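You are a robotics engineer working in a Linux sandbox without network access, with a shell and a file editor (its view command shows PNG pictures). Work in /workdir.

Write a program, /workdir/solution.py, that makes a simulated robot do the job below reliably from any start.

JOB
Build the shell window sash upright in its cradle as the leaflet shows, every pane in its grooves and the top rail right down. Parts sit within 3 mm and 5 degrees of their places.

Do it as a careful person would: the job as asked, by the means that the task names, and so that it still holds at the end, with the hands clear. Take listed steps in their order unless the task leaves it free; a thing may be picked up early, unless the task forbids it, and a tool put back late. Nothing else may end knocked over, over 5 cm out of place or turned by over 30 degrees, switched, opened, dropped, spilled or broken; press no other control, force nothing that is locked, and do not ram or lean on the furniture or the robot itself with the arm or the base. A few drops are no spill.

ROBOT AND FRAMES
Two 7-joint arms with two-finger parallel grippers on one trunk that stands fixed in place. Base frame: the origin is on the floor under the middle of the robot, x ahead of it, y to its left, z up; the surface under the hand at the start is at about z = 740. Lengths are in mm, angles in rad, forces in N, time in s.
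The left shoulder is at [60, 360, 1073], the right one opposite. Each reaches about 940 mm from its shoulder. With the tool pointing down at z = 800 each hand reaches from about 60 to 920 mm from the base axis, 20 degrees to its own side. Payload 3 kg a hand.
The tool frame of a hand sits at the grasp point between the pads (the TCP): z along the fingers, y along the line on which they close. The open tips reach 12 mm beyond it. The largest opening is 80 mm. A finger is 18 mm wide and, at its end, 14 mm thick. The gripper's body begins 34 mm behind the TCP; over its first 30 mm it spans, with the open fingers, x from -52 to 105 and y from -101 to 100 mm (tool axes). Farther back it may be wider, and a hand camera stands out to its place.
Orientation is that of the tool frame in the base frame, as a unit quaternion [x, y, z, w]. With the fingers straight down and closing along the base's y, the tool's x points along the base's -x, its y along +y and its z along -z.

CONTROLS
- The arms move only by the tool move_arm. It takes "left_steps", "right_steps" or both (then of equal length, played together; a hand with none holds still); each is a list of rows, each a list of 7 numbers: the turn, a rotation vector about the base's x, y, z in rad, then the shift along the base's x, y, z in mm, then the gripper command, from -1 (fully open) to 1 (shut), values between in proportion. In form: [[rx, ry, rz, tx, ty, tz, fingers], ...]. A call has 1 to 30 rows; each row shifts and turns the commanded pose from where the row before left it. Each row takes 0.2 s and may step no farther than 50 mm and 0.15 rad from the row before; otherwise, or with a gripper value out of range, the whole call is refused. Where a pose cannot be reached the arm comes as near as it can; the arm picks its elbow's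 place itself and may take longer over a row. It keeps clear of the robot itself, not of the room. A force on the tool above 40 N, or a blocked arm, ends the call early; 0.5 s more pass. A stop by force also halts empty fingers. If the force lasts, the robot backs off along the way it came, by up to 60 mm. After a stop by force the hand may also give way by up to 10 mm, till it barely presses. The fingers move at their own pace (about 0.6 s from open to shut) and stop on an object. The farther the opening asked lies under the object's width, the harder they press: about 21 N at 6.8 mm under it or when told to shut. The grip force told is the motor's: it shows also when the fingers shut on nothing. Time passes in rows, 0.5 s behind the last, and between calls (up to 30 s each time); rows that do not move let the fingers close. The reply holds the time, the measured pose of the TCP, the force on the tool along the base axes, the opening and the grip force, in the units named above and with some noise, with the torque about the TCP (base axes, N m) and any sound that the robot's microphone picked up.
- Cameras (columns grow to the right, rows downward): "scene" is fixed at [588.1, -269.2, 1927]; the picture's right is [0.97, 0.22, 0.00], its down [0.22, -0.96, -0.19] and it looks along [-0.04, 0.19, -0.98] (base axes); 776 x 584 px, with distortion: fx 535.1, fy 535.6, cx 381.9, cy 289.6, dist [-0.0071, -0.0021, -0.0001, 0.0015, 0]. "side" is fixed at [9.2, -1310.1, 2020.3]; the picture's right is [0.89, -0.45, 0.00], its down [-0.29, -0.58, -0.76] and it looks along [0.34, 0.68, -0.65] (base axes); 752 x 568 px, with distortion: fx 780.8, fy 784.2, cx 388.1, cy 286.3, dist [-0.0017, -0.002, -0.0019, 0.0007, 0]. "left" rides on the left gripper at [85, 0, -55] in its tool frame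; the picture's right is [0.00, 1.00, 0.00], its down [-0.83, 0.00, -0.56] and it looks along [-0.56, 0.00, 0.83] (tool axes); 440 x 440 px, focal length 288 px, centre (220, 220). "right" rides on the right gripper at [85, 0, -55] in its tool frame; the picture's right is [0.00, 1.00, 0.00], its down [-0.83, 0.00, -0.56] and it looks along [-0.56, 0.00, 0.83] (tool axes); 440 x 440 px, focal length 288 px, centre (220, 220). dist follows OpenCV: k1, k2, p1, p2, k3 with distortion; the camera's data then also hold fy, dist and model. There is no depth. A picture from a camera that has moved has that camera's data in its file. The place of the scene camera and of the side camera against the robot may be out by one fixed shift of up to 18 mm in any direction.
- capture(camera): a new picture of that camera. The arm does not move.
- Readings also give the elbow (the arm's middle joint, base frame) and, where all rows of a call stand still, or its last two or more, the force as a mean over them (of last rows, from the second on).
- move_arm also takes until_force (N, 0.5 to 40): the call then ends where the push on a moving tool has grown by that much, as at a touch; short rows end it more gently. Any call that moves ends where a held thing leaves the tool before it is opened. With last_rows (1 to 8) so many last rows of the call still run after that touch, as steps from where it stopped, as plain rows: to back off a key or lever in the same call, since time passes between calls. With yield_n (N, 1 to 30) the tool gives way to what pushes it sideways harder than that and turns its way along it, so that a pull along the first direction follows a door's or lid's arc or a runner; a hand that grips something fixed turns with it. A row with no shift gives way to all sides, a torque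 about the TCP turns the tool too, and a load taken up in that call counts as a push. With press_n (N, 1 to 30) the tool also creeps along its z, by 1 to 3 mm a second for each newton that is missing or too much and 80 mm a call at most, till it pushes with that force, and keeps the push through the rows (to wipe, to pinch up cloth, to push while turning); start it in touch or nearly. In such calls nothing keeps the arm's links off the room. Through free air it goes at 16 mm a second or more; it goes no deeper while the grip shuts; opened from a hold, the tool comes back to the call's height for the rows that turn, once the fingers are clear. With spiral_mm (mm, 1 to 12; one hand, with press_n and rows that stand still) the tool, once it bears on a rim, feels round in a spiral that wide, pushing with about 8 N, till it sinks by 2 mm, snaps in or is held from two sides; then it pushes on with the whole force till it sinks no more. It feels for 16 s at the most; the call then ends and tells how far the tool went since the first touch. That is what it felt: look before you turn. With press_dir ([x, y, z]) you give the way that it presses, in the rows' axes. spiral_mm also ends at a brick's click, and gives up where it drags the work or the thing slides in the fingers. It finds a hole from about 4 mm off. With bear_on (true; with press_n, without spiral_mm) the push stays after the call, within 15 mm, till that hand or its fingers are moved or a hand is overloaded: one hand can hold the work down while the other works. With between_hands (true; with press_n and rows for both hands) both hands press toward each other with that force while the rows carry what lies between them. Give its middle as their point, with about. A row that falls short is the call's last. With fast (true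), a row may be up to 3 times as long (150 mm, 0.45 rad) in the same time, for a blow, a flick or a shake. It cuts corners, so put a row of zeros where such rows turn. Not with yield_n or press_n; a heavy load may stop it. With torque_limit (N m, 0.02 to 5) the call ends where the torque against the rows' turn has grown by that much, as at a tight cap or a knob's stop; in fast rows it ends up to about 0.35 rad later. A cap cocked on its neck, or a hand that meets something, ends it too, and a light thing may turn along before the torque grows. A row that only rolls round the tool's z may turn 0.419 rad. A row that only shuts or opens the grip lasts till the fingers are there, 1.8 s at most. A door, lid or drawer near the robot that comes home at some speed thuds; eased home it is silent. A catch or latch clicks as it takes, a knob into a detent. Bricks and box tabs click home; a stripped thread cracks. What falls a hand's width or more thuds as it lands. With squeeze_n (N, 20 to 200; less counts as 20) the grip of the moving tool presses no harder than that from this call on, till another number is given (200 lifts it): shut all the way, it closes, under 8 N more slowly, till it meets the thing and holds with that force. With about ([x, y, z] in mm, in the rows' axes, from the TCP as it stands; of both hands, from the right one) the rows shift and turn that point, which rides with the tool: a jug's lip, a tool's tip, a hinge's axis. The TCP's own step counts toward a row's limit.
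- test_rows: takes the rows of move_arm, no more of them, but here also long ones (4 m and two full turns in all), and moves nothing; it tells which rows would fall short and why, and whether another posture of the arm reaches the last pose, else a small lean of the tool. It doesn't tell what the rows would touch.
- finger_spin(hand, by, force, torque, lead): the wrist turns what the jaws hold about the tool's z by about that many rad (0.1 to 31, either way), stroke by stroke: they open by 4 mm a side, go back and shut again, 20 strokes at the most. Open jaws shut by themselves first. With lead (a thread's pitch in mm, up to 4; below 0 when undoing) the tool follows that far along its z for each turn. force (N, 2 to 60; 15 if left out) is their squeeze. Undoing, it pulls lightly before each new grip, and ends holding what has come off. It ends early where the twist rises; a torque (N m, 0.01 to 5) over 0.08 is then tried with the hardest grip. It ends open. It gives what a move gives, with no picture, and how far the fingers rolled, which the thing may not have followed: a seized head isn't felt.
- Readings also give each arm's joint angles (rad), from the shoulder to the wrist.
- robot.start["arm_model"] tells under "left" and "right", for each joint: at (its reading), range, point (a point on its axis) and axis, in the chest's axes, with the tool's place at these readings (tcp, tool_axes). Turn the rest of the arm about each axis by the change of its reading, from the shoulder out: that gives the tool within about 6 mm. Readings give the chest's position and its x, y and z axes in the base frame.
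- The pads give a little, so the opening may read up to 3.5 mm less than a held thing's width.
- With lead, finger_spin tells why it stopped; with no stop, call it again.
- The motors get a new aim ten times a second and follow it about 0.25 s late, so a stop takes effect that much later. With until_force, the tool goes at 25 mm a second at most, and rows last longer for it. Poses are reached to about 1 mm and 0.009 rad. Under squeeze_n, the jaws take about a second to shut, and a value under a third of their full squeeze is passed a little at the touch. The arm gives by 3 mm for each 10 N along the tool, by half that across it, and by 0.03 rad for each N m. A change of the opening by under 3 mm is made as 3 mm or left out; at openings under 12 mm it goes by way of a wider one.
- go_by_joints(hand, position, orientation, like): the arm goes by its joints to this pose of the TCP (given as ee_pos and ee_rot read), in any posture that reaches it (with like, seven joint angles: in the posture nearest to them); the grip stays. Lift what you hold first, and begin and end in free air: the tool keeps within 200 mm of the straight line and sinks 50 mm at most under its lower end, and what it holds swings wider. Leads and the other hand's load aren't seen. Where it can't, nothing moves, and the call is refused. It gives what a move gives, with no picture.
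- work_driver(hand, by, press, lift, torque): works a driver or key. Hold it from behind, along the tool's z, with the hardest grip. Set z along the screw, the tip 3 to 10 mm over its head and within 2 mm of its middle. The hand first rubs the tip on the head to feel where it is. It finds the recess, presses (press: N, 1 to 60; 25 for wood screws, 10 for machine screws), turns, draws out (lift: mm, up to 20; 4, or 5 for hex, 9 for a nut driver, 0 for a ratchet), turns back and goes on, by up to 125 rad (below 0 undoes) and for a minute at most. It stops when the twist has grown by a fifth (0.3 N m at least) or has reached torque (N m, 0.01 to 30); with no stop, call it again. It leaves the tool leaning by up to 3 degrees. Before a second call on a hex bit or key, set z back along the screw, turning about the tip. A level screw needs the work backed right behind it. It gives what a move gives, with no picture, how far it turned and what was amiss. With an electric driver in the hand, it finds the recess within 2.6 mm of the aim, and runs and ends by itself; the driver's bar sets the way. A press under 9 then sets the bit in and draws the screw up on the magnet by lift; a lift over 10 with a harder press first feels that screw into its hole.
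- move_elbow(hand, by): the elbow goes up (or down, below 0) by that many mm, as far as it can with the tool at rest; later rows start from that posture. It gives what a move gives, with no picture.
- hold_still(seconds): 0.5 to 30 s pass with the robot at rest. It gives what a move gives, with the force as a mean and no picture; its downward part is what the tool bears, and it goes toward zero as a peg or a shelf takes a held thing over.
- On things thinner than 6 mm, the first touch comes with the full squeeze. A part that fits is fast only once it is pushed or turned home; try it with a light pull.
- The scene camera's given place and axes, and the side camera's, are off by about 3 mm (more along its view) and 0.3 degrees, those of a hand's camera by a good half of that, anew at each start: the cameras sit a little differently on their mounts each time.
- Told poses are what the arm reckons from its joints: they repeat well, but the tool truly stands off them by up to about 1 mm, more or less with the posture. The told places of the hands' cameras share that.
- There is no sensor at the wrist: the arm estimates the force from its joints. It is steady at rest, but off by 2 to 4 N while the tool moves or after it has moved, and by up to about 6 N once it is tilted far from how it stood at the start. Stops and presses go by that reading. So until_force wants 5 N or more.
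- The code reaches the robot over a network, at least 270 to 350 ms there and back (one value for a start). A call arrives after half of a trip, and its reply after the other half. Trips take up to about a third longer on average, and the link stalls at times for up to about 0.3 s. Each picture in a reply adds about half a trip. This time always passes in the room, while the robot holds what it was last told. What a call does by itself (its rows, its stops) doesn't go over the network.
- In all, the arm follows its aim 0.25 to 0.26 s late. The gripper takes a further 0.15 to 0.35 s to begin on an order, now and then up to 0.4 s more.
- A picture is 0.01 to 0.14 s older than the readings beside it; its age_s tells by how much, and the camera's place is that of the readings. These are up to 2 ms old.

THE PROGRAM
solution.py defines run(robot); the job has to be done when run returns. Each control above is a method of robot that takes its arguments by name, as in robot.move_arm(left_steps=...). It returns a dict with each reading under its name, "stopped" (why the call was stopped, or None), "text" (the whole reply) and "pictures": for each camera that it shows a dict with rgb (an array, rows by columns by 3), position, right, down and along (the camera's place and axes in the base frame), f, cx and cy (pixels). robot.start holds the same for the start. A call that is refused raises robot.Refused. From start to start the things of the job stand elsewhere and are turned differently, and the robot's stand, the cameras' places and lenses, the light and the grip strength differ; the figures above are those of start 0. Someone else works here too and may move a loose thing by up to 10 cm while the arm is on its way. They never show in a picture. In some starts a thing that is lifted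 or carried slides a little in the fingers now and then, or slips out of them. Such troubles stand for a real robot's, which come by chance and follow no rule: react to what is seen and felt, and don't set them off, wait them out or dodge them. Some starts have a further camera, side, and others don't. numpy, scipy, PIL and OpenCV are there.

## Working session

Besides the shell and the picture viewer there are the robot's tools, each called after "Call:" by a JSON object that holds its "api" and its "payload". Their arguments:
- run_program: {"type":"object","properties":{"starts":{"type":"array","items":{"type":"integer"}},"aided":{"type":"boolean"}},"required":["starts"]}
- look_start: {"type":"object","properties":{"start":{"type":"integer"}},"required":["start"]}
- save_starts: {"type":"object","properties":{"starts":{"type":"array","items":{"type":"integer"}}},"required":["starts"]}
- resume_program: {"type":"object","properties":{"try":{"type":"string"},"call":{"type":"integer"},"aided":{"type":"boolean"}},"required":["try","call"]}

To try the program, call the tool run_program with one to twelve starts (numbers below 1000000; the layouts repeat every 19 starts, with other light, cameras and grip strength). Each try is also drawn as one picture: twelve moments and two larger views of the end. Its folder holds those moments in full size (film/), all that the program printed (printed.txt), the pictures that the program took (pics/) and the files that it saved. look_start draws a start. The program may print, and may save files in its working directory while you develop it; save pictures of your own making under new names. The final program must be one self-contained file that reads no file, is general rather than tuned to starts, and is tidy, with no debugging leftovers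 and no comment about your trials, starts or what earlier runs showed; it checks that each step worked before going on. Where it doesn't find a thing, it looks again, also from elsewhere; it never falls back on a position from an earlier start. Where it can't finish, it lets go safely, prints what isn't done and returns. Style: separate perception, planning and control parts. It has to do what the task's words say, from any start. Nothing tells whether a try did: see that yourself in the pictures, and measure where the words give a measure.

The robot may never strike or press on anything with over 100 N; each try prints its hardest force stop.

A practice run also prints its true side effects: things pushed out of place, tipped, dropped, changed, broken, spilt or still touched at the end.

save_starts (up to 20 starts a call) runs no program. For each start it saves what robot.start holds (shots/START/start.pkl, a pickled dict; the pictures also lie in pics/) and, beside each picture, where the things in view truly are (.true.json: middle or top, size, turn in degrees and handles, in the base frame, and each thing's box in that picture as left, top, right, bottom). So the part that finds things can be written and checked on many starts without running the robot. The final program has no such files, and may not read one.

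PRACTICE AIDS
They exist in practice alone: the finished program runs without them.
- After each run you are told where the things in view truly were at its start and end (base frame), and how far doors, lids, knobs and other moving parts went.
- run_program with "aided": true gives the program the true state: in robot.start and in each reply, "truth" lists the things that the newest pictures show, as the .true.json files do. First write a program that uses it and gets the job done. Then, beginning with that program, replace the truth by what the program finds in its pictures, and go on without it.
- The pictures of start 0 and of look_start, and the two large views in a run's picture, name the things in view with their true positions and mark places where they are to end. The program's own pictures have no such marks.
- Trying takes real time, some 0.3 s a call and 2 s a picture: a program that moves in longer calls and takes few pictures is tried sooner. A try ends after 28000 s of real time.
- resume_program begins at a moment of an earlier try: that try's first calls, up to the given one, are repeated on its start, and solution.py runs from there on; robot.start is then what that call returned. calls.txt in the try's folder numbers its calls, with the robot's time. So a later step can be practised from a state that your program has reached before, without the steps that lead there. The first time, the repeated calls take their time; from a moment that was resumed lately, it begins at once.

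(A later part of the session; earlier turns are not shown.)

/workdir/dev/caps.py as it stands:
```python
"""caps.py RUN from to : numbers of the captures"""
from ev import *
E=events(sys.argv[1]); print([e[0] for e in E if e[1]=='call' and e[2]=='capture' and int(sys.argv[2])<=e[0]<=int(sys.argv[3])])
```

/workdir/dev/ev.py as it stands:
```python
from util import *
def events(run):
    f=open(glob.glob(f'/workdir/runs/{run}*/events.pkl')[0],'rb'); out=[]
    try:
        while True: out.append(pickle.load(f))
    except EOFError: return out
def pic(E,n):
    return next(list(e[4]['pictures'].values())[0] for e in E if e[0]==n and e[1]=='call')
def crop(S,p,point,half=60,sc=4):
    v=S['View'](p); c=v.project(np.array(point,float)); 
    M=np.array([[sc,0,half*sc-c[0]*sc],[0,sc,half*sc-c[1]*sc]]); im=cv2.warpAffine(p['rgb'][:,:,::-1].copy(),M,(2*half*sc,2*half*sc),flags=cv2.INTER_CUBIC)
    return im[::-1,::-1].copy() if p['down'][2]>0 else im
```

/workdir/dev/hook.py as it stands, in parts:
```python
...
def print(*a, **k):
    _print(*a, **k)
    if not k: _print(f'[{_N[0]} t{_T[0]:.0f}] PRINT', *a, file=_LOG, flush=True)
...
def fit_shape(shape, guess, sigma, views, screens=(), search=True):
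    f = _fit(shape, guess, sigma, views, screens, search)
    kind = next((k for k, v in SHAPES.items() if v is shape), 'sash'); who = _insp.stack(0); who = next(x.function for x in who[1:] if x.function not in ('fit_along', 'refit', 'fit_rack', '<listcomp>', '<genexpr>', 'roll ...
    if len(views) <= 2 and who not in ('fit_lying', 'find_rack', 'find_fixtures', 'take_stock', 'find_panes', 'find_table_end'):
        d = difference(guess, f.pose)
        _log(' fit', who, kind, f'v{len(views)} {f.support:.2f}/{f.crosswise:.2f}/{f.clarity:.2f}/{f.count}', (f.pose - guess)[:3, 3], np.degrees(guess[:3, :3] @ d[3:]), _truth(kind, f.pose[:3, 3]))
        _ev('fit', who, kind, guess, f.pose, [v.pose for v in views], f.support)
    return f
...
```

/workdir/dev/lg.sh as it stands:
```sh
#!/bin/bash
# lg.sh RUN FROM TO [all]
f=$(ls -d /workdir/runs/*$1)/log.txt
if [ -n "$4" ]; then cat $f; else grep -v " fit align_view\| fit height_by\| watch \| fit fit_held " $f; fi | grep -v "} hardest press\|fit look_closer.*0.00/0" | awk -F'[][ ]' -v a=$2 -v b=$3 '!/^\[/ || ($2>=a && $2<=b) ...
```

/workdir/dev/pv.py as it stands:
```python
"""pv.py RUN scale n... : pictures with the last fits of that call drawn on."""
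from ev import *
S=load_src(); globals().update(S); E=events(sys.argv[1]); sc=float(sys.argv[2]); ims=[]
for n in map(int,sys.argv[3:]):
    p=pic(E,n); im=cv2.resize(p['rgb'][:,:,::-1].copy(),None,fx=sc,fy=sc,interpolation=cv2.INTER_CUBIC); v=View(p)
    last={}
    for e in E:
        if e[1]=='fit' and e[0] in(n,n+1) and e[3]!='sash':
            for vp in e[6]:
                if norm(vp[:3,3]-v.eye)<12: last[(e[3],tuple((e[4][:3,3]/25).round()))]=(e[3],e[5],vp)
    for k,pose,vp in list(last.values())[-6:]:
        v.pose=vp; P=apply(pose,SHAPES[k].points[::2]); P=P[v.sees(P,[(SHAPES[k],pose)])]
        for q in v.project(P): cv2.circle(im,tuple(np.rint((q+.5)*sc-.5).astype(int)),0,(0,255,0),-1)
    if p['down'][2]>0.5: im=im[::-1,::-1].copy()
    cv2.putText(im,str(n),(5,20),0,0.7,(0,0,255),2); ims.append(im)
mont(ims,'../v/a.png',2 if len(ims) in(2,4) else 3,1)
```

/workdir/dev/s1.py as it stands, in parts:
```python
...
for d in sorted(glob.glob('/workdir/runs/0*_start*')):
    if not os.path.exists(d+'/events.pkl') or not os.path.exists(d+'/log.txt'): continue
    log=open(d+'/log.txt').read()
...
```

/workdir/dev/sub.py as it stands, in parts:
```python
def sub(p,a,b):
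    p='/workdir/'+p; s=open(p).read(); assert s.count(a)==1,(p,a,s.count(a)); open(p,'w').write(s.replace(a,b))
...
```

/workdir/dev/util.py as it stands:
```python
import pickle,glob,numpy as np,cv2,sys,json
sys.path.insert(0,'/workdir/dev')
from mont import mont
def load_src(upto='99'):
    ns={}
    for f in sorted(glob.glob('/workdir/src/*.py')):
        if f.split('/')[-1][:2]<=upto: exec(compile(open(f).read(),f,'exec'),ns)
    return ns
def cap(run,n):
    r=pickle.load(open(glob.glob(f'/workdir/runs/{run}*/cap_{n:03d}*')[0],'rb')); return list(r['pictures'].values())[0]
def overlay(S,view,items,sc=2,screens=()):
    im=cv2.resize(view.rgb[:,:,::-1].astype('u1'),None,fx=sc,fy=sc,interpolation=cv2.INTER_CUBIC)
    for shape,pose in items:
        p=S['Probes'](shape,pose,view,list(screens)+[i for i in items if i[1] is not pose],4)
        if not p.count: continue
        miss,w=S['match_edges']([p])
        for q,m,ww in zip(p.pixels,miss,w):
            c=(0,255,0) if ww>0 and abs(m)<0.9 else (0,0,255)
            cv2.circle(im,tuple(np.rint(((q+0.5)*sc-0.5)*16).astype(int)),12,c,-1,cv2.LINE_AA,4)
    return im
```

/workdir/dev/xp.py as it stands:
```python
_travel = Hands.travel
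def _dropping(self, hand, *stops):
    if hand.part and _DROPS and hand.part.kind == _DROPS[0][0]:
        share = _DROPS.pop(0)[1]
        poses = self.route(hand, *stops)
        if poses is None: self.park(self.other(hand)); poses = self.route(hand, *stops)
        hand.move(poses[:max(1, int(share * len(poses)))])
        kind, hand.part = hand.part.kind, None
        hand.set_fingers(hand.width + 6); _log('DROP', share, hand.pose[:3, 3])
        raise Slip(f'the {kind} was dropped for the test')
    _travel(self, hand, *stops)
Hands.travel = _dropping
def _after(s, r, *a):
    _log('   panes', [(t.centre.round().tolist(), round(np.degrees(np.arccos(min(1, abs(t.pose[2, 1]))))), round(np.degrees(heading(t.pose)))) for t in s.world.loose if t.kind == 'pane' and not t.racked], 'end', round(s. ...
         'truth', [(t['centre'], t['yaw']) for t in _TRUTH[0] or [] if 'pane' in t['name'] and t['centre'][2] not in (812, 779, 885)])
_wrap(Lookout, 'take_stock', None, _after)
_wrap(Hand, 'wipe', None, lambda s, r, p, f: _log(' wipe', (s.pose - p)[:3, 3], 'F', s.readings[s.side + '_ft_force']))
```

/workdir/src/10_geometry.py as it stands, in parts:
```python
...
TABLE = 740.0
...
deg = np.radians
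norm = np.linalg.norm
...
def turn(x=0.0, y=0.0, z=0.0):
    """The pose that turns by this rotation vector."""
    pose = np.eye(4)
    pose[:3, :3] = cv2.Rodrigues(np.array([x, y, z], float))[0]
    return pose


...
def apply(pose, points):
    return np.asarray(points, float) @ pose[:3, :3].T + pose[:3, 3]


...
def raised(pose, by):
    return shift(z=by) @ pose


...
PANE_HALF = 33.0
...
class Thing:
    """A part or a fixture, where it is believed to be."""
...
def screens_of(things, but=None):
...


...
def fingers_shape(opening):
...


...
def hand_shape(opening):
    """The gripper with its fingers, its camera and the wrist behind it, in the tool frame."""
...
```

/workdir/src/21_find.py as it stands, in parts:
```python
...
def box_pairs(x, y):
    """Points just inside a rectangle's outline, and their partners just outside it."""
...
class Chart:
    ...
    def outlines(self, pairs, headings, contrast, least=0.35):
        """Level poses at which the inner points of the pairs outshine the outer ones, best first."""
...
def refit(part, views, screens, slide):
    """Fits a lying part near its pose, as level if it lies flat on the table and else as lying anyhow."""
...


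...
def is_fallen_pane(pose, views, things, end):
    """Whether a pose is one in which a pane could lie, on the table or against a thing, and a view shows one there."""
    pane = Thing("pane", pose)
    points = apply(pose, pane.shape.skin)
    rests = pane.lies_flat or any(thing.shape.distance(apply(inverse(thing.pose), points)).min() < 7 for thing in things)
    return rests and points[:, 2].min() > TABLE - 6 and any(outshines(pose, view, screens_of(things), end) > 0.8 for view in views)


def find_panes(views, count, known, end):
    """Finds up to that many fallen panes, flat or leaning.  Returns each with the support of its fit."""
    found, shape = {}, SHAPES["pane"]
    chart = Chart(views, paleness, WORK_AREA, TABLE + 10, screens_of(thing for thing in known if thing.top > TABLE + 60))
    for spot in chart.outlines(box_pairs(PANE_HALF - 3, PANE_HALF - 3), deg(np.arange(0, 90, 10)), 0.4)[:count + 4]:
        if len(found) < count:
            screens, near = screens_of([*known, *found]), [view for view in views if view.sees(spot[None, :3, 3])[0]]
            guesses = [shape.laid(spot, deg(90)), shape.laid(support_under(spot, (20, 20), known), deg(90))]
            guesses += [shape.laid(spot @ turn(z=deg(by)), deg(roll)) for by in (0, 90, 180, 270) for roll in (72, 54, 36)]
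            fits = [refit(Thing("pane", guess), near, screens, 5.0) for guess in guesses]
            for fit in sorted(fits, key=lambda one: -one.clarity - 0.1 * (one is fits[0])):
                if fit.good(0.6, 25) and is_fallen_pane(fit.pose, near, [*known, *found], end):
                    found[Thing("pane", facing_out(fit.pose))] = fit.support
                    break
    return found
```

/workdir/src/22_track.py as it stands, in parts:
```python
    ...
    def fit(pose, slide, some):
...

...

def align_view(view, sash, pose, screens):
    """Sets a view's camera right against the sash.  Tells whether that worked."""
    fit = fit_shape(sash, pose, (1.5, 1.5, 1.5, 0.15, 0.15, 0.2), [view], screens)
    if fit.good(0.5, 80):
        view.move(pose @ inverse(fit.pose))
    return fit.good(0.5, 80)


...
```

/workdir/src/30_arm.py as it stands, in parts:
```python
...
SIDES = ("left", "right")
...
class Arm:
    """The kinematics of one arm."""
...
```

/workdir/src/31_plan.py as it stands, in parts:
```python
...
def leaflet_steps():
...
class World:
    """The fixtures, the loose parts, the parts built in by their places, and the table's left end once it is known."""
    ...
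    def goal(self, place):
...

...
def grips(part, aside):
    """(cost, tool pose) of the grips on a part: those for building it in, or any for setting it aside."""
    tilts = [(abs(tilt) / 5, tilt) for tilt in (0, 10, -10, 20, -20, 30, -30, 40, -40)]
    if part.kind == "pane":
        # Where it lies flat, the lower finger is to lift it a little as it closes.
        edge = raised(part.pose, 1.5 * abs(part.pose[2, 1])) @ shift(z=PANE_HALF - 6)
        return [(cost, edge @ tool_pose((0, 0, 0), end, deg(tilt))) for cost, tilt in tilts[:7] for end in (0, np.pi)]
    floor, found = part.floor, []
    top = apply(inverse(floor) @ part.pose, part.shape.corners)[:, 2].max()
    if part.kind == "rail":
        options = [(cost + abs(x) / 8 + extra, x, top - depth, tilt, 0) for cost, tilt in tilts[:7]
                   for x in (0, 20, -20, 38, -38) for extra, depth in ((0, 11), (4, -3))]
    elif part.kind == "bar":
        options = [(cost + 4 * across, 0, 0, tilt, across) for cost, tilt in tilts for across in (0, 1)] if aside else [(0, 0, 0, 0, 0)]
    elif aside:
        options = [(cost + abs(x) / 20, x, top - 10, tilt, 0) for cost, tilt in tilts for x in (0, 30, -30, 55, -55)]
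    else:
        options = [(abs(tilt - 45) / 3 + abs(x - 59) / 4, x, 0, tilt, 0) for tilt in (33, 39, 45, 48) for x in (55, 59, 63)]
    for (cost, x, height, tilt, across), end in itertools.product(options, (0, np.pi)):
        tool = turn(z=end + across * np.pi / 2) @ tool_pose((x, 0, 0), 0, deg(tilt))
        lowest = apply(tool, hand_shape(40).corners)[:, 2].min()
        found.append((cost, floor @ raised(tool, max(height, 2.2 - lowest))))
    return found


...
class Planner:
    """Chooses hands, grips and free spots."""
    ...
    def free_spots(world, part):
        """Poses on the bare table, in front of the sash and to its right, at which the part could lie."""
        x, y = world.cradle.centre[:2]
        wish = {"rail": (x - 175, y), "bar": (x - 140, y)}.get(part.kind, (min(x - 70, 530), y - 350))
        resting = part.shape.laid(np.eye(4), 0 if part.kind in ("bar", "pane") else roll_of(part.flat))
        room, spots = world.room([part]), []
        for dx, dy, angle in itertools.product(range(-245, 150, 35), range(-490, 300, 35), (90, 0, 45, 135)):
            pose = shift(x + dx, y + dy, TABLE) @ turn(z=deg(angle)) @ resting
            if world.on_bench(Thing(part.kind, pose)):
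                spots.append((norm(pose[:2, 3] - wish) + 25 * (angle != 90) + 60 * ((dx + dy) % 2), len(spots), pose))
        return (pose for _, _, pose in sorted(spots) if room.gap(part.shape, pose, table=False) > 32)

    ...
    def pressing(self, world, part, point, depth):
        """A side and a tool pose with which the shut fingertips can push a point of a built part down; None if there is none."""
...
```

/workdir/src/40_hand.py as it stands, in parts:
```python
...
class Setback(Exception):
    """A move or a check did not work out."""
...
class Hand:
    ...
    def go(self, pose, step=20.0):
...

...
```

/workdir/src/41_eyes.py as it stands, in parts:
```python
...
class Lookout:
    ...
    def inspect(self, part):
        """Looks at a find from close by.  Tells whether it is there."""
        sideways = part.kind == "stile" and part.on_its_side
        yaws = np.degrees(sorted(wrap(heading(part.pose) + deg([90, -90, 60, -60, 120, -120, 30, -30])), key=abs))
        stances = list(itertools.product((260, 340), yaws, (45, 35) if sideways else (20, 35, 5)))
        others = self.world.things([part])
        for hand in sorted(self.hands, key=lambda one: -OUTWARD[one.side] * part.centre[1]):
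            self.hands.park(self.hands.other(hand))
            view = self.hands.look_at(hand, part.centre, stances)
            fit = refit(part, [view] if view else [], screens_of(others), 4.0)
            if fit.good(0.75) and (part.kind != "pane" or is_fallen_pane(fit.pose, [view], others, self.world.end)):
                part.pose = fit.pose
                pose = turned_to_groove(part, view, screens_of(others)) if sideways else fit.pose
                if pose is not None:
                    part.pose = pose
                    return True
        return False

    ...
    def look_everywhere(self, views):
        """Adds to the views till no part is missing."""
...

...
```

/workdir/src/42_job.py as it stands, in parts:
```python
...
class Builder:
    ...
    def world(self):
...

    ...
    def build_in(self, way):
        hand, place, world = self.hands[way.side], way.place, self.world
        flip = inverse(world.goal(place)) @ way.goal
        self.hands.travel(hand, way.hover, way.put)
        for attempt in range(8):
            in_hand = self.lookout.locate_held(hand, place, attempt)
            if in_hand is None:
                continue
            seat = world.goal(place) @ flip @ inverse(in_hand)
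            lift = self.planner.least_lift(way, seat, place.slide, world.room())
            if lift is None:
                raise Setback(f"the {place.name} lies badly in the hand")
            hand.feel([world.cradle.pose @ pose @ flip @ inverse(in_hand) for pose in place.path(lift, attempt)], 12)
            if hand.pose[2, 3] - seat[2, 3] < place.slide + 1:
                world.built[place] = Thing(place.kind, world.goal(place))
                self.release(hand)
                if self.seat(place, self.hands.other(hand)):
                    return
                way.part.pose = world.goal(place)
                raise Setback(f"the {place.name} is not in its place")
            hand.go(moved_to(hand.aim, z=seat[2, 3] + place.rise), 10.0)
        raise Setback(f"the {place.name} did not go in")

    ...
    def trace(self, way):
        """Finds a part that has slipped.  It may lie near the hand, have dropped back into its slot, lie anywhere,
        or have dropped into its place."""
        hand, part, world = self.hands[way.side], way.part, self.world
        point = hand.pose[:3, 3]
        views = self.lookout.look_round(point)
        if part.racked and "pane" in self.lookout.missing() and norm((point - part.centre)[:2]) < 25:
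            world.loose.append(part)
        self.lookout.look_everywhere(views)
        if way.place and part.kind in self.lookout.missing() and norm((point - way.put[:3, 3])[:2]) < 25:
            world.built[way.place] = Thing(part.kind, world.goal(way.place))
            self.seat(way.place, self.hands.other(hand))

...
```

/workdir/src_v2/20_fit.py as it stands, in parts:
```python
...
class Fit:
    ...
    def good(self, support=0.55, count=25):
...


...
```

```bash
cd /workdir; cat src/20_fit.py; cat dev/resume.py dev/drops.sh
```

```text
# =============================================================================
# Perception: pictures and the fitting of shapes to their edges
# =============================================================================

CAMERA_IN_TOOL = shift(85, 0, -55) @ turn(y=-np.arctan2(0.5607, 0.828)) @ turn(z=np.pi / 2)


class View:
    """A picture, the pose of its camera, and what stands in front of the lens."""

    def __init__(self, picture, mount=np.eye(4), opening=None):
        told = np.eye(4)
        told[:3] = np.column_stack([picture[key] for key in ("right", "down", "along", "position")])
        told[:3, :3] = Rotation.from_matrix(told[:3, :3]).as_matrix()
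        self.pose = told @ mount
        self.tool = told @ inverse(CAMERA_IN_TOOL)
        self.focal = np.array([picture["f"], picture.get("fy", picture["f"])])
        self.centre = np.array([picture["cx"], picture["cy"]]) - 0.5
        self.rgb = picture["rgb"].astype(np.float32)
        self.smooth = cv2.GaussianBlur(self.rgb, (0, 0), 0.6)
        self.size = np.array(self.rgb.shape[1::-1])
        self.screens = [] if opening is None else [(fingers_shape(round(opening)), self.tool)]

    @property
    def eye(self):
        return self.pose[:3, 3]

    def move(self, correction):
        """Corrects the camera's pose, and with it that of the hand that bears it."""
        self.screens = [(shape, correction @ pose if pose is self.tool else pose) for shape, pose in self.screens]
        self.pose, self.tool = correction @ self.pose, correction @ self.tool

    def project(self, points):
        local = apply(inverse(self.pose), points)
        return local[..., :2] / np.maximum(local[..., 2:], 1.0) * self.focal + self.centre

    def rays(self, pixels):
        flat = (np.asarray(pixels, float) - self.centre) / self.focal
        return np.concatenate([flat, np.ones_like(flat[..., :1])], -1) @ self.pose[:3, :3].T

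    def on_level(self, pixels, z):
        rays = self.rays(pixels)
        return self.eye + rays * ((z - self.eye[2]) / np.minimum(rays[..., 2:], -1e-3))

    def sees(self, points, screens=(), border=3):
        """Which points are in the picture and behind none of the (shape, pose) screens."""
        pixels = self.project(points)
        seen = ((pixels > border) & (pixels < self.size - 1 - border)).all(1)
        seen &= (points - self.eye) @ self.pose[:3, 2] > 10
        for shape, pose in list(screens) + self.screens:
            if seen.any():
                back = inverse(pose)
                seen[seen] = ~shape.hides(apply(back, self.eye), apply(back, points[seen]))
        return seen

    def clear(self, screens=()):
        """An image that is 0 on the screens and along the border, and rises to 1 off them."""
        mask = np.ones(self.rgb.shape[:2], np.uint8)
        for shape, pose in list(screens) + self.screens:
            for solid in shape.solids:
                solid = apply(pose, solid)
                if ((solid - self.eye) @ self.pose[:3, 2]).max() > 10:
                    outline = np.clip(self.project(solid), -20000, 20000).astype(np.int32)
                    cv2.fillConvexPoly(mask, cv2.convexHull(outline), 0)
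        mask[[0, -1]] = mask[:, [0, -1]] = 0
        return np.clip((cv2.distanceTransform(mask, cv2.DIST_L2, 3) - 3) / 20, 0, 1)

    def sample(self, image, pixels):
        pixels = pixels.astype(np.float32)
        return cv2.remap(image, pixels[..., 0], pixels[..., 1], cv2.INTER_LINEAR, borderMode=cv2.BORDER_REPLICATE)


class Probes:
    """Short scans across the edges that a shape at a pose should show in a view."""

    STEP = 0.5

    def __init__(self, shape, pose, view, screens, reach):
        points = apply(pose, shape.points)
        keep = np.flatnonzero(view.sees(points, [(shape, pose)] + list(screens)))
        pixels = view.project(points[keep])
        along = view.project(points[keep] + 0.2 * shape.tangents[keep] @ pose[:3, :3].T) - pixels
        along /= norm(along, axis=1, keepdims=True) + 1e-9
        normals = along[:, ::-1] * (1, -1)
        chosen = self.uncrowded(pixels, normals)
        self.local, self.pixels, self.normals = shape.points[keep][chosen], pixels[chosen], normals[chosen]
        self.count = len(chosen)
        self.offsets = np.arange(-reach, reach + 0.01, self.STEP)
        self.slopes = np.zeros((self.count, 6))
        self.strength = np.zeros((self.count, len(self.offsets)), np.float32)
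        if self.count:
            for axis, size in enumerate((0.1, 0.1, 0.1, 0.001, 0.001, 0.001)):
                moved = view.project(apply(pose @ twist(np.eye(6)[axis] * size), self.local))
                self.slopes[:, axis] = ((moved - self.pixels) * self.normals).sum(1) / size
            self.strength = self.scan(view, along[chosen])

    @staticmethod
    def uncrowded(pixels, normals):
        """Spread out probes that have no second edge running close beside them."""
        if not len(pixels):
            return np.zeros(0, int)
        first, second = cKDTree(pixels).query_pairs(3.0, output_type="ndarray").T
        gap = np.abs(((pixels[first] - pixels[second]) * normals[first]).sum(1))
        close = (gap > 0.8) & (gap < 2.2) & (np.abs((normals[first] * normals[second]).sum(1)) > 0.9)
        free = np.setdiff1d(np.arange(len(pixels)), np.r_[first[close], second[close]])
        return free[np.unique((pixels[free] / 2.5).astype(int), axis=0, return_index=True)[1]]

    def scan(self, view, along):
        """The relative change of colour across the edge, at each offset."""
        steps = np.arange(-2, len(self.offsets) + 2) * self.STEP + self.offsets[0]
        line = self.pixels[:, None] + steps[:, None] * self.normals[:, None]
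        colour = sum(view.sample(view.smooth, line + side * along[:, None]) for side in (-1.2, 0, 1.2)) / 3
        change = norm(colour[:, 3:-1] - colour[:, 1:-3], axis=2)
        return change / (0.25 * cv2.blur(colour.mean(2), (9, 1))[:, 2:-2] + 25)


class Fit:
    """Where a shape was found, and how well the pictures bear that out.

    count      the number of probes
    support    the share of them that lie on an edge
    crosswise  the same for the edges that run across the shape's length
    clarity    the support with faint edges counting less
    """

    def __init__(self, pose, count=0, support=0.0, crosswise=0.0, clarity=0.0):
        self.pose, self.count, self.support, self.crosswise, self.clarity = pose, count, support, crosswise, clarity

    @property
    def merit(self):
        return self.support * self.count ** 0.3

    def good(self, support=0.55, count=25):
        return self.support >= support and self.count >= count and self.crosswise > 0.4


def edge_peaks(strength):
    """Edge candidates along the scans: their weights and their sub-step offsets."""
    left, middle, right = strength[:, :-2], strength[:, 1:-1], strength[:, 2:]
    nearby = cv2.dilate(strength, np.ones((1, 11), np.uint8))[:, 1:-1]
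    peak = (middle > left) & (middle >= right) & (middle > 0.055) & (middle > 0.4 * nearby)
    weight = np.where(peak, middle / (middle + 0.12), 0).astype(np.float32)
    fraction = np.where(peak, 0.5 * (left - right) / np.minimum(left - 2 * middle + right, -1e-6), 0)
    return np.pad(weight, ((0, 0), (1, 1))), np.pad(fraction, ((0, 0), (1, 1)))


def best_shift(slopes, weight, sigma):
    """Searches, coarse to fine, for the change of pose that puts most probes on edges."""
    rng = np.random.default_rng(0)
    some = rng.permutation(len(slopes))[:400]
    slopes, weight = slopes[some], weight[some]
    middle, rows = weight.shape[1] // 2, np.arange(len(some))
    pixel = 1 / (np.sqrt((slopes ** 2).mean(0)) + 1e-6)
    tries = np.vstack([np.zeros(6), rng.normal(size=(3000, 6)) * sigma * 1.3])
    for blur in (2.5, 1.6, 1.0, 0.7):
        taps = np.exp(-0.5 * (np.arange(-12, 13) * Probes.STEP / blur) ** 2)
        padded = np.pad(weight, ((0, 0), (12, 12)))
        field = np.max([tap * padded[:, k:k + weight.shape[1]] for k, tap in enumerate(taps)], axis=0)
        index = np.clip(np.rint(tries @ slopes.T / Probes.STEP).astype(int) + middle, 0, 2 * middle)
        score = field[rows, index].mean(1) - 0.002 * ((tries / (sigma + 1e-9)) ** 2).sum(1)
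        best = tries[np.argsort(-score)[:60]]
        jitter = rng.normal(size=(1200, 6)) * np.minimum(0.5 * sigma, 0.5 * blur * pixel)
        tries = np.vstack([best, np.repeat(best, 20, axis=0) + jitter])
    return best[0]


def match_edges(probes):
    """The offset of the nearest edge at each probe, and its weight (0 for none)."""
    weight, fraction = edge_peaks(np.vstack([p.strength for p in probes]))
    offsets = probes[0].offsets
    pick = (weight * np.exp(-0.5 * (offsets / 1.3) ** 2)).argmax(1)
    rows = np.arange(len(pick))
    return offsets[pick] + fraction[rows, pick] * Probes.STEP, weight[rows, pick]


def fit_shape(shape, guess, sigma, views, screens=(), search=True):
    """Fits a shape to edges.  sigma: how far off the guess may be, in its own axes (mm, degrees)."""
    sigma = np.r_[sigma[:3], deg(sigma[3:])].astype(float)

    def probe(pose, reach):
        return [Probes(shape, pose, view, screens, reach) for view in views]

    pose = guess
    probes = probe(pose, 3)
    if sum(p.count for p in probes) < 8:
        return Fit(guess)
    if search:
        swing = np.sqrt(((np.vstack([p.slopes for p in probes]) * sigma) ** 2).sum(1))
        probes = probe(pose, int(np.clip(3 * np.percentile(swing, 90), 4, 45)))
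        weight = edge_peaks(np.vstack([p.strength for p in probes]))[0]
        pose = pose @ twist(best_shift(np.vstack([p.slopes for p in probes]), weight, sigma))
    prior = np.diag(1 / (sigma + 1e-6) ** 2)
    for scale in (1.2, 0.8, 0.6, 0.5, 0.5):
        probes = probe(pose, 4)
        slopes = np.vstack([p.slopes for p in probes])
        if len(slopes) < 8:
            return Fit(guess)
        miss, weight = match_edges(probes)
        trust = 0.5 * weight / (1 + (miss / scale) ** 2) ** 2
        normal = slopes.T @ (slopes * trust[:, None]) + prior
        pose = pose @ twist(np.linalg.solve(normal, slopes.T @ (trust * miss) - prior @ difference(guess, pose)))
    miss, lengthwise = np.where(weight > 0, np.abs(miss), np.inf), np.abs(slopes[:, 0])
    across = (miss < np.maximum(0.9, 1.5 * lengthwise))[lengthwise > 0.3 * norm(slopes[:, :3], axis=1)]
    return Fit(pose, len(miss), np.mean(miss < 0.9), (across.sum() + 2) / (len(across) + 3), np.mean((miss < 0.9) * weight ** 2))


def fit_along(shape, guess, sigma, views, screens):
    """Fits a wooden part.  Its long edges match wherever it is slid along itself, so in doubt that is tried."""
    fit = fit_shape(shape, guess, sigma, views, screens)
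    if fit.support > 0.5 and fit.crosswise < 0.75:
        slid = [fit_shape(shape, fit.pose @ shift(x), np.r_[3, np.minimum(sigma[1:], 1)], views, screens)
                for by in np.arange(8, 0.5 * shape.high[0], 8) for x in (by, -by)]
        best = max(slid, key=lambda one: one.support + 0.3 * one.crosswise)
        if best.support > fit.support + 0.03 and best.crosswise > max(fit.crosswise + 0.15, 0.7):
            return best
    return fit
"""resume.py RUN N [stop]: build solution.py to go on from the state logged at call N of RUN."""
from ev import *
import base64,zlib,os
E=events(sys.argv[1]); st=[e[2] for e in E if e[1]=='state' and e[0]==int(sys.argv[2])][0]
start=E[0][2]; st['start']={k:v for k,v in start.items() if k not in('truth',)}
st['start']['pictures']={k:{**v,'rgb':v['rgb'][:8,:8]} for k,v in start['pictures'].items() if k in('left','right')}
open('/tmp/extra.py','w').write(f"_STATE=_pk.loads(_zl.decompress(_b64.b64decode({base64.b64encode(zlib.compress(pickle.dumps(st)))!r})))\n"+(f"_STOP={sys.argv[3]!r}\n" if len(sys.argv)>3 else '')+(open(sys.argv[4]).read() if len(sys.argv)>4 else ''))
os.system('/workdir/mk.sh /tmp/extra.py')
#!/bin/bash
# drops.sh RUN N STOP "python list of (kind, share)"
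cd /workdir/dev; (cat xp.py; echo "_DROPS = $4") > /tmp/xp2.py; python resume.py $1 $2 "$3" /tmp/xp2.py
```

```bash
cd /workdir/dev; cat > e.py <<'E'
from sub import *
# grips that the camera would hold off the part
sub('src/31_plan.py','''        lowest = apply(tool, hand_shape(40).corners)[:, 2].min()
        found.append((cost, floor @ raised(tool, max(height, 2.2 - lowest))))
''','''        tool = raised(tool, max(height, 2.2 - apply(tool, hand_shape(40).corners)[:, 2].min()))
        if apply(tool, fingers_shape(40).corners)[:, 2].min() < top - 8:
            found.append((cost, floor @ tool))
''')
sub('src/31_plan.py','''        wish = {"rail": (x - 175, y), "bar": (x - 140, y)}.get(part.kind, (min(x - 70, 530), y - 350))
''','''        wishes = {"rail": (x - 175, y), "bar": (x - 140, y), "pane": (x - 175, y + 200)}
        wish = wishes.get(part.kind, (min(x - 70, 530), y - 350))
''')
# a known fallen pane is not found again
sub('src/21_find.py','''    for spot in chart.outlines(box_pairs(PANE_HALF - 3, PANE_HALF - 3), deg(np.arange(0, 90, 10)), 0.4)[:count + 4]:
        if len(found) < count:
''','''    for spot in chart.outlines(box_pairs(PANE_HALF - 3, PANE_HALF - 3), deg(np.arange(0, 90, 10)), 0.4)[:count + 5]:
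        if len(found) < count:
''')
sub('src/21_find.py','''    return rests and points[:, 2].min() > TABLE - 6 and any(''','''    apart = all(norm(thing.centre - pane.centre) > 22 for thing in things if thing.kind == "pane")
    return rests and apart and points[:, 2].min() > TABLE - 6 and any(''')
# a pane that has dropped back into its slot
sub('src/22_track.py','''def align_view(''','''def fit_in_slot(pane, views, screens, slide):
    """Fits a pane that has dropped back into its slot, where it may have come to rest on a corner."""
    guesses = [raised(pane.pose, PANE_HALF * (np.cos(lean) + abs(np.sin(lean)) - 1)) @ turn(y=lean)
               for lean in deg(np.arange(-40, 41, 8))]
    return max((fit_shape(pane.shape, guess, (slide, 0.5, slide, 0.5, 4, 0.3), views, screens) for guess in guesses),
               key=lambda fit: fit.merit)


def align_view(''')
sub('src/41_eyes.py','''(45, 35) if sideways else (20, 35, 5)))''','''(45, 35) if sideways or part.racked else (20, 35, 5)))''')
sub('src/41_eyes.py','''            fit = refit(part, [view] if view else [], screens_of(others), 4.0)
            if fit.good(0.75) and (part.kind != "pane" or is_fallen_pane(fit.pose, [view], others, self.world.end)):
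''','''            fit = (fit_in_slot if part.racked else refit)(part, [view] if view else [], screens_of(others), 4.0)
            fallen = part.kind == "pane" and not part.racked
            if fit.good(0.75) and (not fallen or is_fallen_pane(fit.pose, [view], others, self.world.end)):
''')
sub('src/42_job.py','''            world.loose.append(part)
        self.lookout.look_everywhere(views)
''','''            world.loose.append(part)
            self.lookout.inspect(part)
        self.lookout.look_everywhere(views)
''')
sub('src/42_job.py','''            if lift is None:
                raise Setback(f"the {place.name} lies badly in the hand")
''','''            if lift is None:
                hand.go(raised(hand.aim, 30))
                raise Setback(f"the {place.name} lies badly in the hand")
''')
E
python e.py; grep -n "return rests" ../src/21_find.py | awk '{print length($0)}'; awk 'length>130{print FILENAME": "FNR": "length}' ../src/*.py; cat p4.py | head -30
```

```text
145
../src/21_find.py: 107: 131
../src/21_find.py: 154: 131
../src/21_find.py: 248: 141
../src/31_plan.py: 120: 136
../src/31_plan.py: 153: 132
../src/31_plan.py: 348: 136
../src/31_plan.py: 430: 133
../src/41_eyes.py: 135: 134
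../src/42_job.py: 184: 133
from ev import *
import time
S=load_src('31'); globals().update(S)
np.set_printoptions(precision=0,suppress=True,linewidth=200)
rng=np.random.default_rng(int(sys.argv[1])); N=int(sys.argv[2])
for r in sys.argv[3:]:
    E=events(r); start=E[0][2]; st=[e[2] for e in E if e[1]=='state' and len(e[2]['built'])==17][0]
    pl=Planner({s:Arm(start,s) for s in SIDES}); steps=leaflet_steps(); P={p.name:p for s in steps for p in s}
    for k in range(N):
        w=World({k:Thing(k,p) for k,p in st['fixtures'].items()},[Thing(*x) for x in st['loose'] if x[0]!='pane'])
        for n in st['built']: w.built[P[n]]=Thing(P[n].kind,w.goal(P[n]))
        c=w.cradle.centre; w.end=c[1]+615
        while True:
            pane=Thing('pane',facing_out(SHAPES['pane'].laid(shift(c[0]+rng.uniform(-200,220),c[1]+rng.uniform(-250,540),TABLE)@turn(z=rng.uniform(0,6.3)),deg(90))))
            pts=apply(pane.pose,pane.shape.skin)+(0,0,2)
            if all(t.shape.distance(apply(inverse(t.pose),pts)).min()>1 for t in w.things()): break
        w.loose.append(pane); t0=time.time(); out=[f'{(pane.centre-c)[:2]}']
        empty=[p for p in steps[5] if p not in w.built]
        for i in range(10):
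            way=pl.next_way(w,empty)
            if way is None: out.append('STUCK'); break
            if way.place: out.append(f'ok {way.cost:.0f}'); break
            pane.pose=facing_out(way.goal); out.append(f'{way.side[0]}{np.degrees(np.arccos(-way.take[2,2])):.0f}{(pane.centre-c)[:2]}')
        print(r[-2:],'rack',(w.rack.centre-c)[:2],' '.join(out),f'{time.time()-t0:.0f}s',flush=True)
```

```bash
cd /workdir; grep -H "PRESS" runs/01[017]_*/log.txt | sed 's/runs\///; s/\/log.txt//' | cut -c1-80; echo; for k in "bottom rail" stile mullion "lower pane" "short bar" "upper pane" "top rail"; do echo -n "$k: "; grep -h " height $k" runs/01[17]_*/log.txt | awk '{v=$NF; if(v=="None")n++; else if(v>1.8)h++; t++} END{print t" checks, "h+0" >1.8, "n+0" None"}'; done; grep -c "stopped in row.*force on the tool.*40\|over 40" runs/017_*/log.txt
```

```text
010_start39:[260 t696] PRESS short bar 2 2.0
010_start39:[263 t702] PRESS short bar 2 2.0
010_start39:[266 t707] PRESS short bar 2 2.0
010_start46:[261 t706] PRESS short bar 2 2.0
010_start46:[264 t711] PRESS short bar 2 2.0
010_start46:[267 t717] PRESS short bar 2 2.0
011_start49:[299 t782] PRESS short bar 3 2.0
017_start2:[308 t795] PRESS short bar 1 6.0
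017_start2:[365 t941] PRESS short bar 3 12.0
017_start4:[347 t910] PRESS short bar 3 66.34687317237763
017_start5:[394 t1105] PRESS short bar 4 66.53935079803921
017_start6:[242 t675] PRESS short bar 1 2.0

bottom rail: 18 checks, 0 >1.8, 0 None
stile: 36 checks, 0 >1.8, 0 None
mullion: 54 checks, 0 >1.8, 0 None
lower pane: 71 checks, 0 >1.8, 0 None
short bar: 68 checks, 6 >1.8, 0 None
upper pane: 58 checks, 0 >1.8, 0 None
top rail: 12 checks, 0 >1.8, 0 None
runs/017_start1/log.txt:0
runs/017_start2/log.txt:1
runs/017_start3/log.txt:0
runs/017_start4/log.txt:0
runs/017_start5/log.txt:0
runs/017_start6/log.txt:0
runs/017_start7/log.txt:0
runs/017_start8/log.txt:1
```

```bash
cd /workdir/dev; W=170 ./lg.sh 017_start2 352 365 | grep -v "panes \["; grep -h -B3 -A3 "stopped in row.*force on the tool.*40\|over 40" ../runs/017_start[28]/log.txt | cut -c1-220; python caps.py 017_start2 352 365; cat q2.py | head -30
```

```text
[352 t912]  feel 9 [ 0.6 -0.2  0.2] [ 0.  -0.  -0.2] F [-1.3, -0.1, 0.1]
[353 t914]  fingers 19.5 26.2
[358 t932] move_arm {'until_force': 12} stopped in row 24 (left hand): the force on the tool changed by as much as was asked; the commanded pose now l
[358 t932]  feel 12 [ 1.  -0.4 14.5] [-0.3 -0.4  0.1] F [0.1, -0.4, -0.2]
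[365 t941]  height short bar 3 12.0
[365 t941] PRESS short bar 3 12.0
[365 t941] == aside bar to [443.3  -0.8 747. ] left from [752.6 119.8 747.3] tilt 10 cost 3.2 lift 0.0 open 46 cpu 105 wall 1431
[479 t1247] == drag pane to [413.3 299.2 740. ] right from [414.4 -92.7 740.1] tilt 0 cost 0.0 lift 0.0 open 30 cpu 145 wall 2005
[481 t1254]  fit find_again pane v1 0.99/0.99/0.86/172 [ 0.6 -0.4  1. ] [ 0. -0. -0.]  truth-fit [-1.   0.1 -0.1]
[482 t1256]  fingers 0.0 19.7
[484 t1260] move_arm {'until_force': 7} stopped in row 7 (right hand): the force on the tool passed its limit at 40 N (the readings are from after the
[484 t1260]  feel 7 [ 0.4 -0.1  7.1] [0.2 0.1 0. ] F [0.9, 2.4, 2.1]
[485 t1261] move_arm {'until_force': 7} stopped in row 2 (right hand): the force on the tool changed by as much as was asked; the commanded pose now l
[485 t1261]  feel 7 [ 0.5 -0.1  6.9] [0.2 0.1 0. ] F [0.4, 0.9, 2.7]
--
[420 t1202] == drag pane to [400.  504.9 740. ] left from [350.5 435.7 740.1] tilt 15 cost 0.0 lift 0.0 open 30 cpu 126 wall 1945
[423 t1214]  fit find_again pane v1 0.99/0.99/0.86/191 [ 0.5 -0.7  1.4] [-0.   0.   0.4]  truth-fit [ 0.   0.9 -0.5]
[424 t1216]  fingers 0.0 15.9
[426 t1220] move_arm {'until_force': 7} stopped in row 7 (left hand): the force on the tool passed its limit at 40 N (the readings are from after the 
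[426 t1220]  feel 7 [-0.   0.1  7.4] [0.3 0.1 0.1] F [1.6, -0.1, 1.4]
[427 t1221] move_arm {'until_force': 7} stopped in row 2 (left hand): the force on the tool changed by as much as was asked; the commanded pose now li
[427 t1221]  feel 7 [-0.  -0.1  7.3] [0.3 0.1 0. ] F [0.9, 0.9, 1.9]
[356, 357, 361, 363, 365]
from ev import *
import re,os
first=1
for run in sorted(os.path.basename(p) for p in glob.glob('/workdir/runs/01[01]*')):
    L=open(f'/workdir/runs/{run}/log.txt').read().split('\n'); cur=None; out=[]
    for l in L:
        if '== ' in l:
            m=re.search(r'== short bar (\d) (\w)',l); cur=m and m.group(1)+m.group(2)
            if cur: out.append(' |'+cur+':')
            row=None
        m=re.search(r'stopped in row (\d+)',l)
        if m: row=m.group(1)
        m=re.search(r'feel 12 \[(.*?)\]',l)
        if cur and m:
            v=[float(x) for x in m.group(1).split()]; out.append(f'{v[2]:.0f}(r{row},y{v[1]:.1f})' if v[2]>3 else 'ok'); row=None
    print(run[4:],*out)
E=events('011_start52')
for e in E:
    if e[1]=='call' and e[0] in (308,313): print(np.array(e[3].get('left_steps') or e[3].get('right_steps'))); print(e[4]['text'][-900:])
```

```bash
cd /workdir/dev; python pv.py 017_start2 1.4 356 365; sed -i "s#/workdir/runs/01\[01\]\*#/workdir/runs/'+sys.argv[1]+'*#; /^E=events/,\$d" q2.py; python q2.py 017
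```

```text
start1  |1l: ok  |2r:  |3l: ok  |4l: 10(r25,y0.1)
start2  |1r:  |2l: 17(r21,y1.7) ok  |3r:  |3l: 14(r24,y-0.4)  |4l: 14(r24,y-0.2) ok
start3  |1r: ok  |2l:  |3l: ok  |4r: ok
start4  |1r: ok  |2r: ok  |3r: 12(r24,y-0.3)
start5  |1l: ok  |2l: ok  |3l:  |3l: 11(r24,y-0.1)  |4r: 12(r24,y0.2)
start6  |1r: ok  |2r: ok  |3l: ok  |4r: ok
start7
start8  |1l: ok  |2r: ok  |3l: ok  |4r: ok
```

View /workdir/v/a.png

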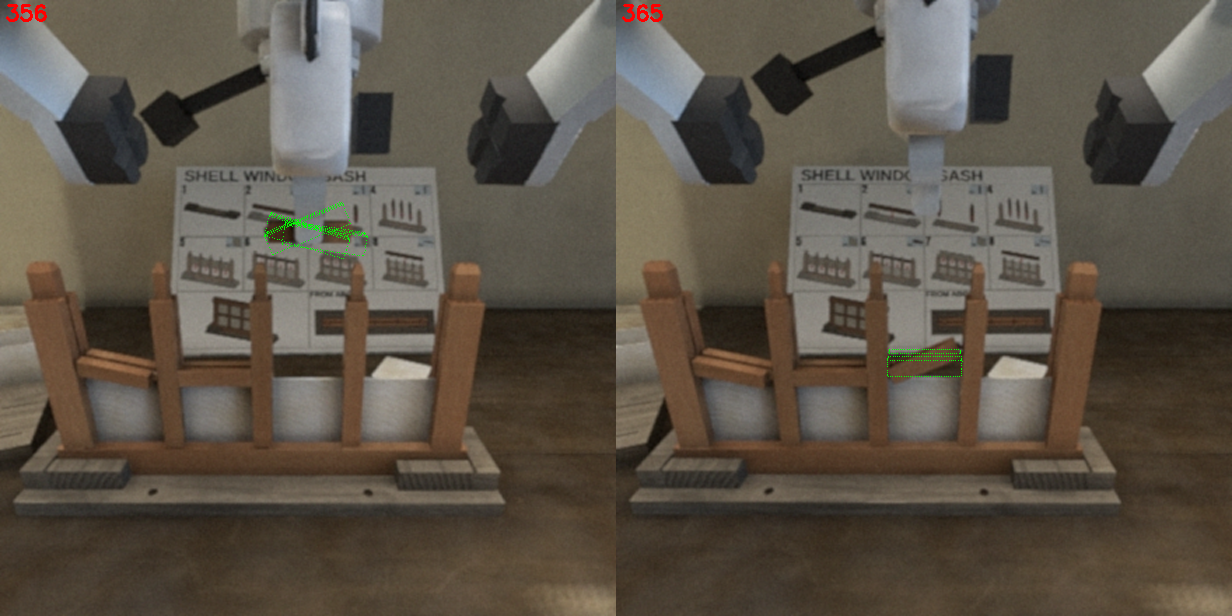

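```bash
cd /workdir/dev; python q2.py 010; python q2.py 011; python q2.py '01[2-6]'; grep -n -A22 "def path" ../runs/011_start52/solution.py; grep -n -A24 "def build_in" ../runs/011_start52/solution.py
```

```text
start38  |1l: ok  |2l: ok  |3r: ok  |4r: ok
start39  |1l: ok  |2l: ok  |3r: ok  |4r: ok
start40  |1r: ok  |2l: ok  |3r: ok  |4r: ok
start41  |1l:  |1l: 16(r19,y0.2) ok  |2l: ok  |3r: 18(r20,y-0.0) ok  |4r: ok
start44  |1l: 15(r20,y-0.4) ok  |2r: 17(r20,y0.7) ok  |3l: 20(r18,y-0.3) 18(r20,y-0.1) ok  |4l: 18(r20,y-0.9) 18(r21,y0.1) ok
start46  |1l: ok  |2r: 10(r20,y0.7)  |3l: ok  |4l: ok
start47  |1l: 17(r20,y0.0) ok  |2l: 17(r20,y-0.1) 17(r21,y-0.5) ok  |3r: 18(r20,y0.8) 20(r19,y0.3) ok  |4r: ok
start48
start49  |1r: ok  |2r: 16(r20,y0.0) 18(r20,y0.4) ok  |3l:  |3l:  |3l: 23(r19,y-0.8) 20(r17,y1.4) 18(r21,y0.0) ok  |4l: ok
start50  |1r: 16(r20,y0.1) 11(r20,y0.3) ok  |2l: 16(r20,y-0.8) ok  |3r: 20(r19,y0.0) ok  |4r: ok
start51  |1r: ok  |2l: ok  |3r: 18(r19,y0.3) ok  |4r: ok
start52  |1r: 16(r20,y0.7) ok  |2r: 18(r20,y0.3) 17(r19,y-0.2) ok  |3r: 16(r20,y-0.2) 16(r19,y0.0) 20(r19,y-0.1) 15(r22,y0.4) 16(r20,y0.5) ok  |4r: ok
start53  |1l: ok  |2r: ok  |3l: 14(r21,y-0.7) ok  |4r: ok
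start54  |1r: 10(r21,y-0.3)  |2l: ok  |3l: 10(r20,y-0.7)  |4r: ok
start55  |1l: ok  |2r: ok  |3r: 20(r19,y0.6) 16(r22,y-0.3) 15(r19,y-0.1) ok  |4r: ok
start56  |1l: 16(r20,y-0.2) ok  |2l: 18(r20,y-0.4) 17(r19,y-0.1) 19(r19,y0.1) 18(r24,y0.3) ok  |3l: ok  |4l: ok
start57  |1l: ok  |2l: ok  |3r: 14(r19,y0.6) 10(r18,y0.4)  |4l:  |4l: ok
start67  |1l: ok  |2r: ok  |3l: ok  |4r: ok
start52  |3r: ok ok 16(r19,y0.5) 16(r19,y-0.0) 15(r21,y0.4) ok 8(r20,y0.2) 18(r18,y0.0) 16(r23,y0.5) 18(r20,y0.2) ok ok 9(r28,y0.0) 15(r24,y2.0) 14(r22,y0.5) 5(rNone,y0.6)
start52  |3r: 5(rNone,y0.9) ok 5(rNone,y0.6) ok ok ok 5(rNone,y0.4) ok 5(rNone,y0.3) ok 5(rNone,y0.3) ok 5(rNone,y0.2) ok 5(rNone,y0.6) ok ok 15(r13,y0.0) 13(r14,y0.2) 5(rNone,y0.5) 7(r13,y0.1) 11(r23,y0.5) ok 5(rNone,y-0.5)
start52
start52
start52
1107:    def path(self, lift, attempt):
1108-        """The part's poses on its way in, in the cradle's frame; each attempt aims a little differently."""
1109-        along, across = ((0, 0), (0, 0), (1.2, 0), (-1.2, 0), (0, 1.5), (0, -1.5), (2.4, 0), (-2.4, 0))[attempt % 8]
1110-        stations = [(0, self.rise - 4, 0), (0, lift or -1.5, 0)]
1111-        if self.kind == "bar":
1112-            # A bar has no lead-in: one end dips past its shoulder and nudges that upright, then the other follows.
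1113-            side, level = SIGNS[attempt % 2], SHOULDER + SHAPES["bar"].high[2]
1114-            stations = [(-side, self.rise - 4, 5 * side), (-side, level, 5 * side), (side, level, 5 * side),
1115-                        (side, level - 5, 2 * side), (0, level - 9, 0), (0, lift, 0)]
1116-        centre = self.pose[:3, 3] + (along, across, 0)
1117-        return [moved_to(turn(y=deg(dip)) @ self.pose, *(centre + (x, 0, z))) for x, z, dip in stations]
1118-
1119-
1120-def leaflet_steps():
1121-    cheeks, rail_top = 35.0, 43.0
1122-    middle = rail_top + SHOULDER
1123-    tips = middle + UPRIGHT_HALF
1124-    openings = list(enumerate((114.0, 38.0, -38.0, -114.0), 1))
1125-
1126-    def standing(x):
1127-        """An upright's pose, with a groove toward the middle."""
1128-        return shift(x, 0, middle) @ turn(y=-np.pi / 2 if x > 0 else np.pi / 2)
1129-
1881:    def build_in(self, way):
1882-        hand, place, world = self.hands[way.side], way.place, self.world
1883-        flip = inverse(world.goal(place)) @ way.goal
1884-        self.hands.travel(hand, way.hover, way.put)
1885-        for attempt in range(8):
1886-            in_hand = self.lookout.locate_held(hand, place, attempt)
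1887-            if in_hand is None:
1888-                continue
1889-            seat = world.goal(place) @ flip @ inverse(in_hand)
1890-            lift = self.planner.least_lift(way, seat, place.slide, world.room())
1891-            if lift is None:
1892-                raise Setback(f"the {place.name} lies badly in the hand")
1893-            hand.feel([world.cradle.pose @ pose @ flip @ inverse(in_hand) for pose in place.path(lift, attempt)], 12)
1894-            if hand.pose[2, 3] - seat[2, 3] < place.slide + 1:
1895-                way.part.pose = world.goal(place)
1896-                world.built[place] = way.part
1897-                self.release(hand)
1898-                return self.seat(place, self.hands.other(hand))
1899-            hand.go(moved_to(hand.aim, z=seat[2, 3] + place.rise), 10.0)
1900-        raise Setback(f"the {place.name} did not go in")
1901-
1902-    def seat(self, place, watcher):
1903-        """Checks that a part is right down, and presses it if it is not."""
1904-        for attempt in range(4):
1905-            height = self.lookout.height(watcher, place)
```

```bash
cd /workdir/dev; cat > p6.py <<'E'
from ev import *
import time
S=load_src('31'); globals().update(S)
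np.set_printoptions(precision=0,suppress=True,linewidth=200)
for r in sys.argv[1:]:
    E=events(r); start=E[0][2]; st=[e[2] for e in E if e[1]=='state' and len(e[2]['built'])==13][0]
    pl=Planner({s:Arm(start,s) for s in SIDES}); steps=leaflet_steps(); P={p.name:p for s in steps for p in s}
    w=World({k:Thing(k,p) for k,p in st['fixtures'].items()},[Thing(*x) for x in st['loose']])
    for n in [p.name for s in steps[:5] for p in s]: w.built[P[n]]=Thing(P[n].kind,w.goal(P[n]))
    out=[]
    for k in (1,2,3,4):
        pc=P[f'short bar {k}']; part=w.built[pc]; t0=time.time()
        f=pl.pressing(w,part,part.centre+(0,0,7+12),15)
        out.append('none' if f is None else f'{f[0][0]} tilt{np.degrees(np.arccos(-f[1][2,2])):.0f} dir{np.degrees(np.arctan2(f[1][1,2],f[1][0,2])):.0f}')
        out[-1]+=f' {time.time()-t0:.0f}s'
    print(r,w.cradle.centre,out,flush=True)
E
OMP_NUM_THREADS=1 python p6.py 017_start2 017_start6 011_start52 011_start55 011_start49
```

```text
017_start2 [583.  -1. 740.] ['none 3s', 'none 2s', 'none 3s', 'none 2s']
017_start6 [583. -99. 740.] ['none 2s', 'none 2s', 'none 2s', 'none 2s']
011_start52 [634. -49. 740.] ['none 2s', 'none 2s', 'none 2s', 'none 2s']
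011_start55 [633.  -0. 740.] ['none 2s', 'none 2s', 'none 2s', 'none 2s']
011_start49 [582. -50. 740.] ['none 2s', 'none 2s', 'none 2s', 'none 2s']
```

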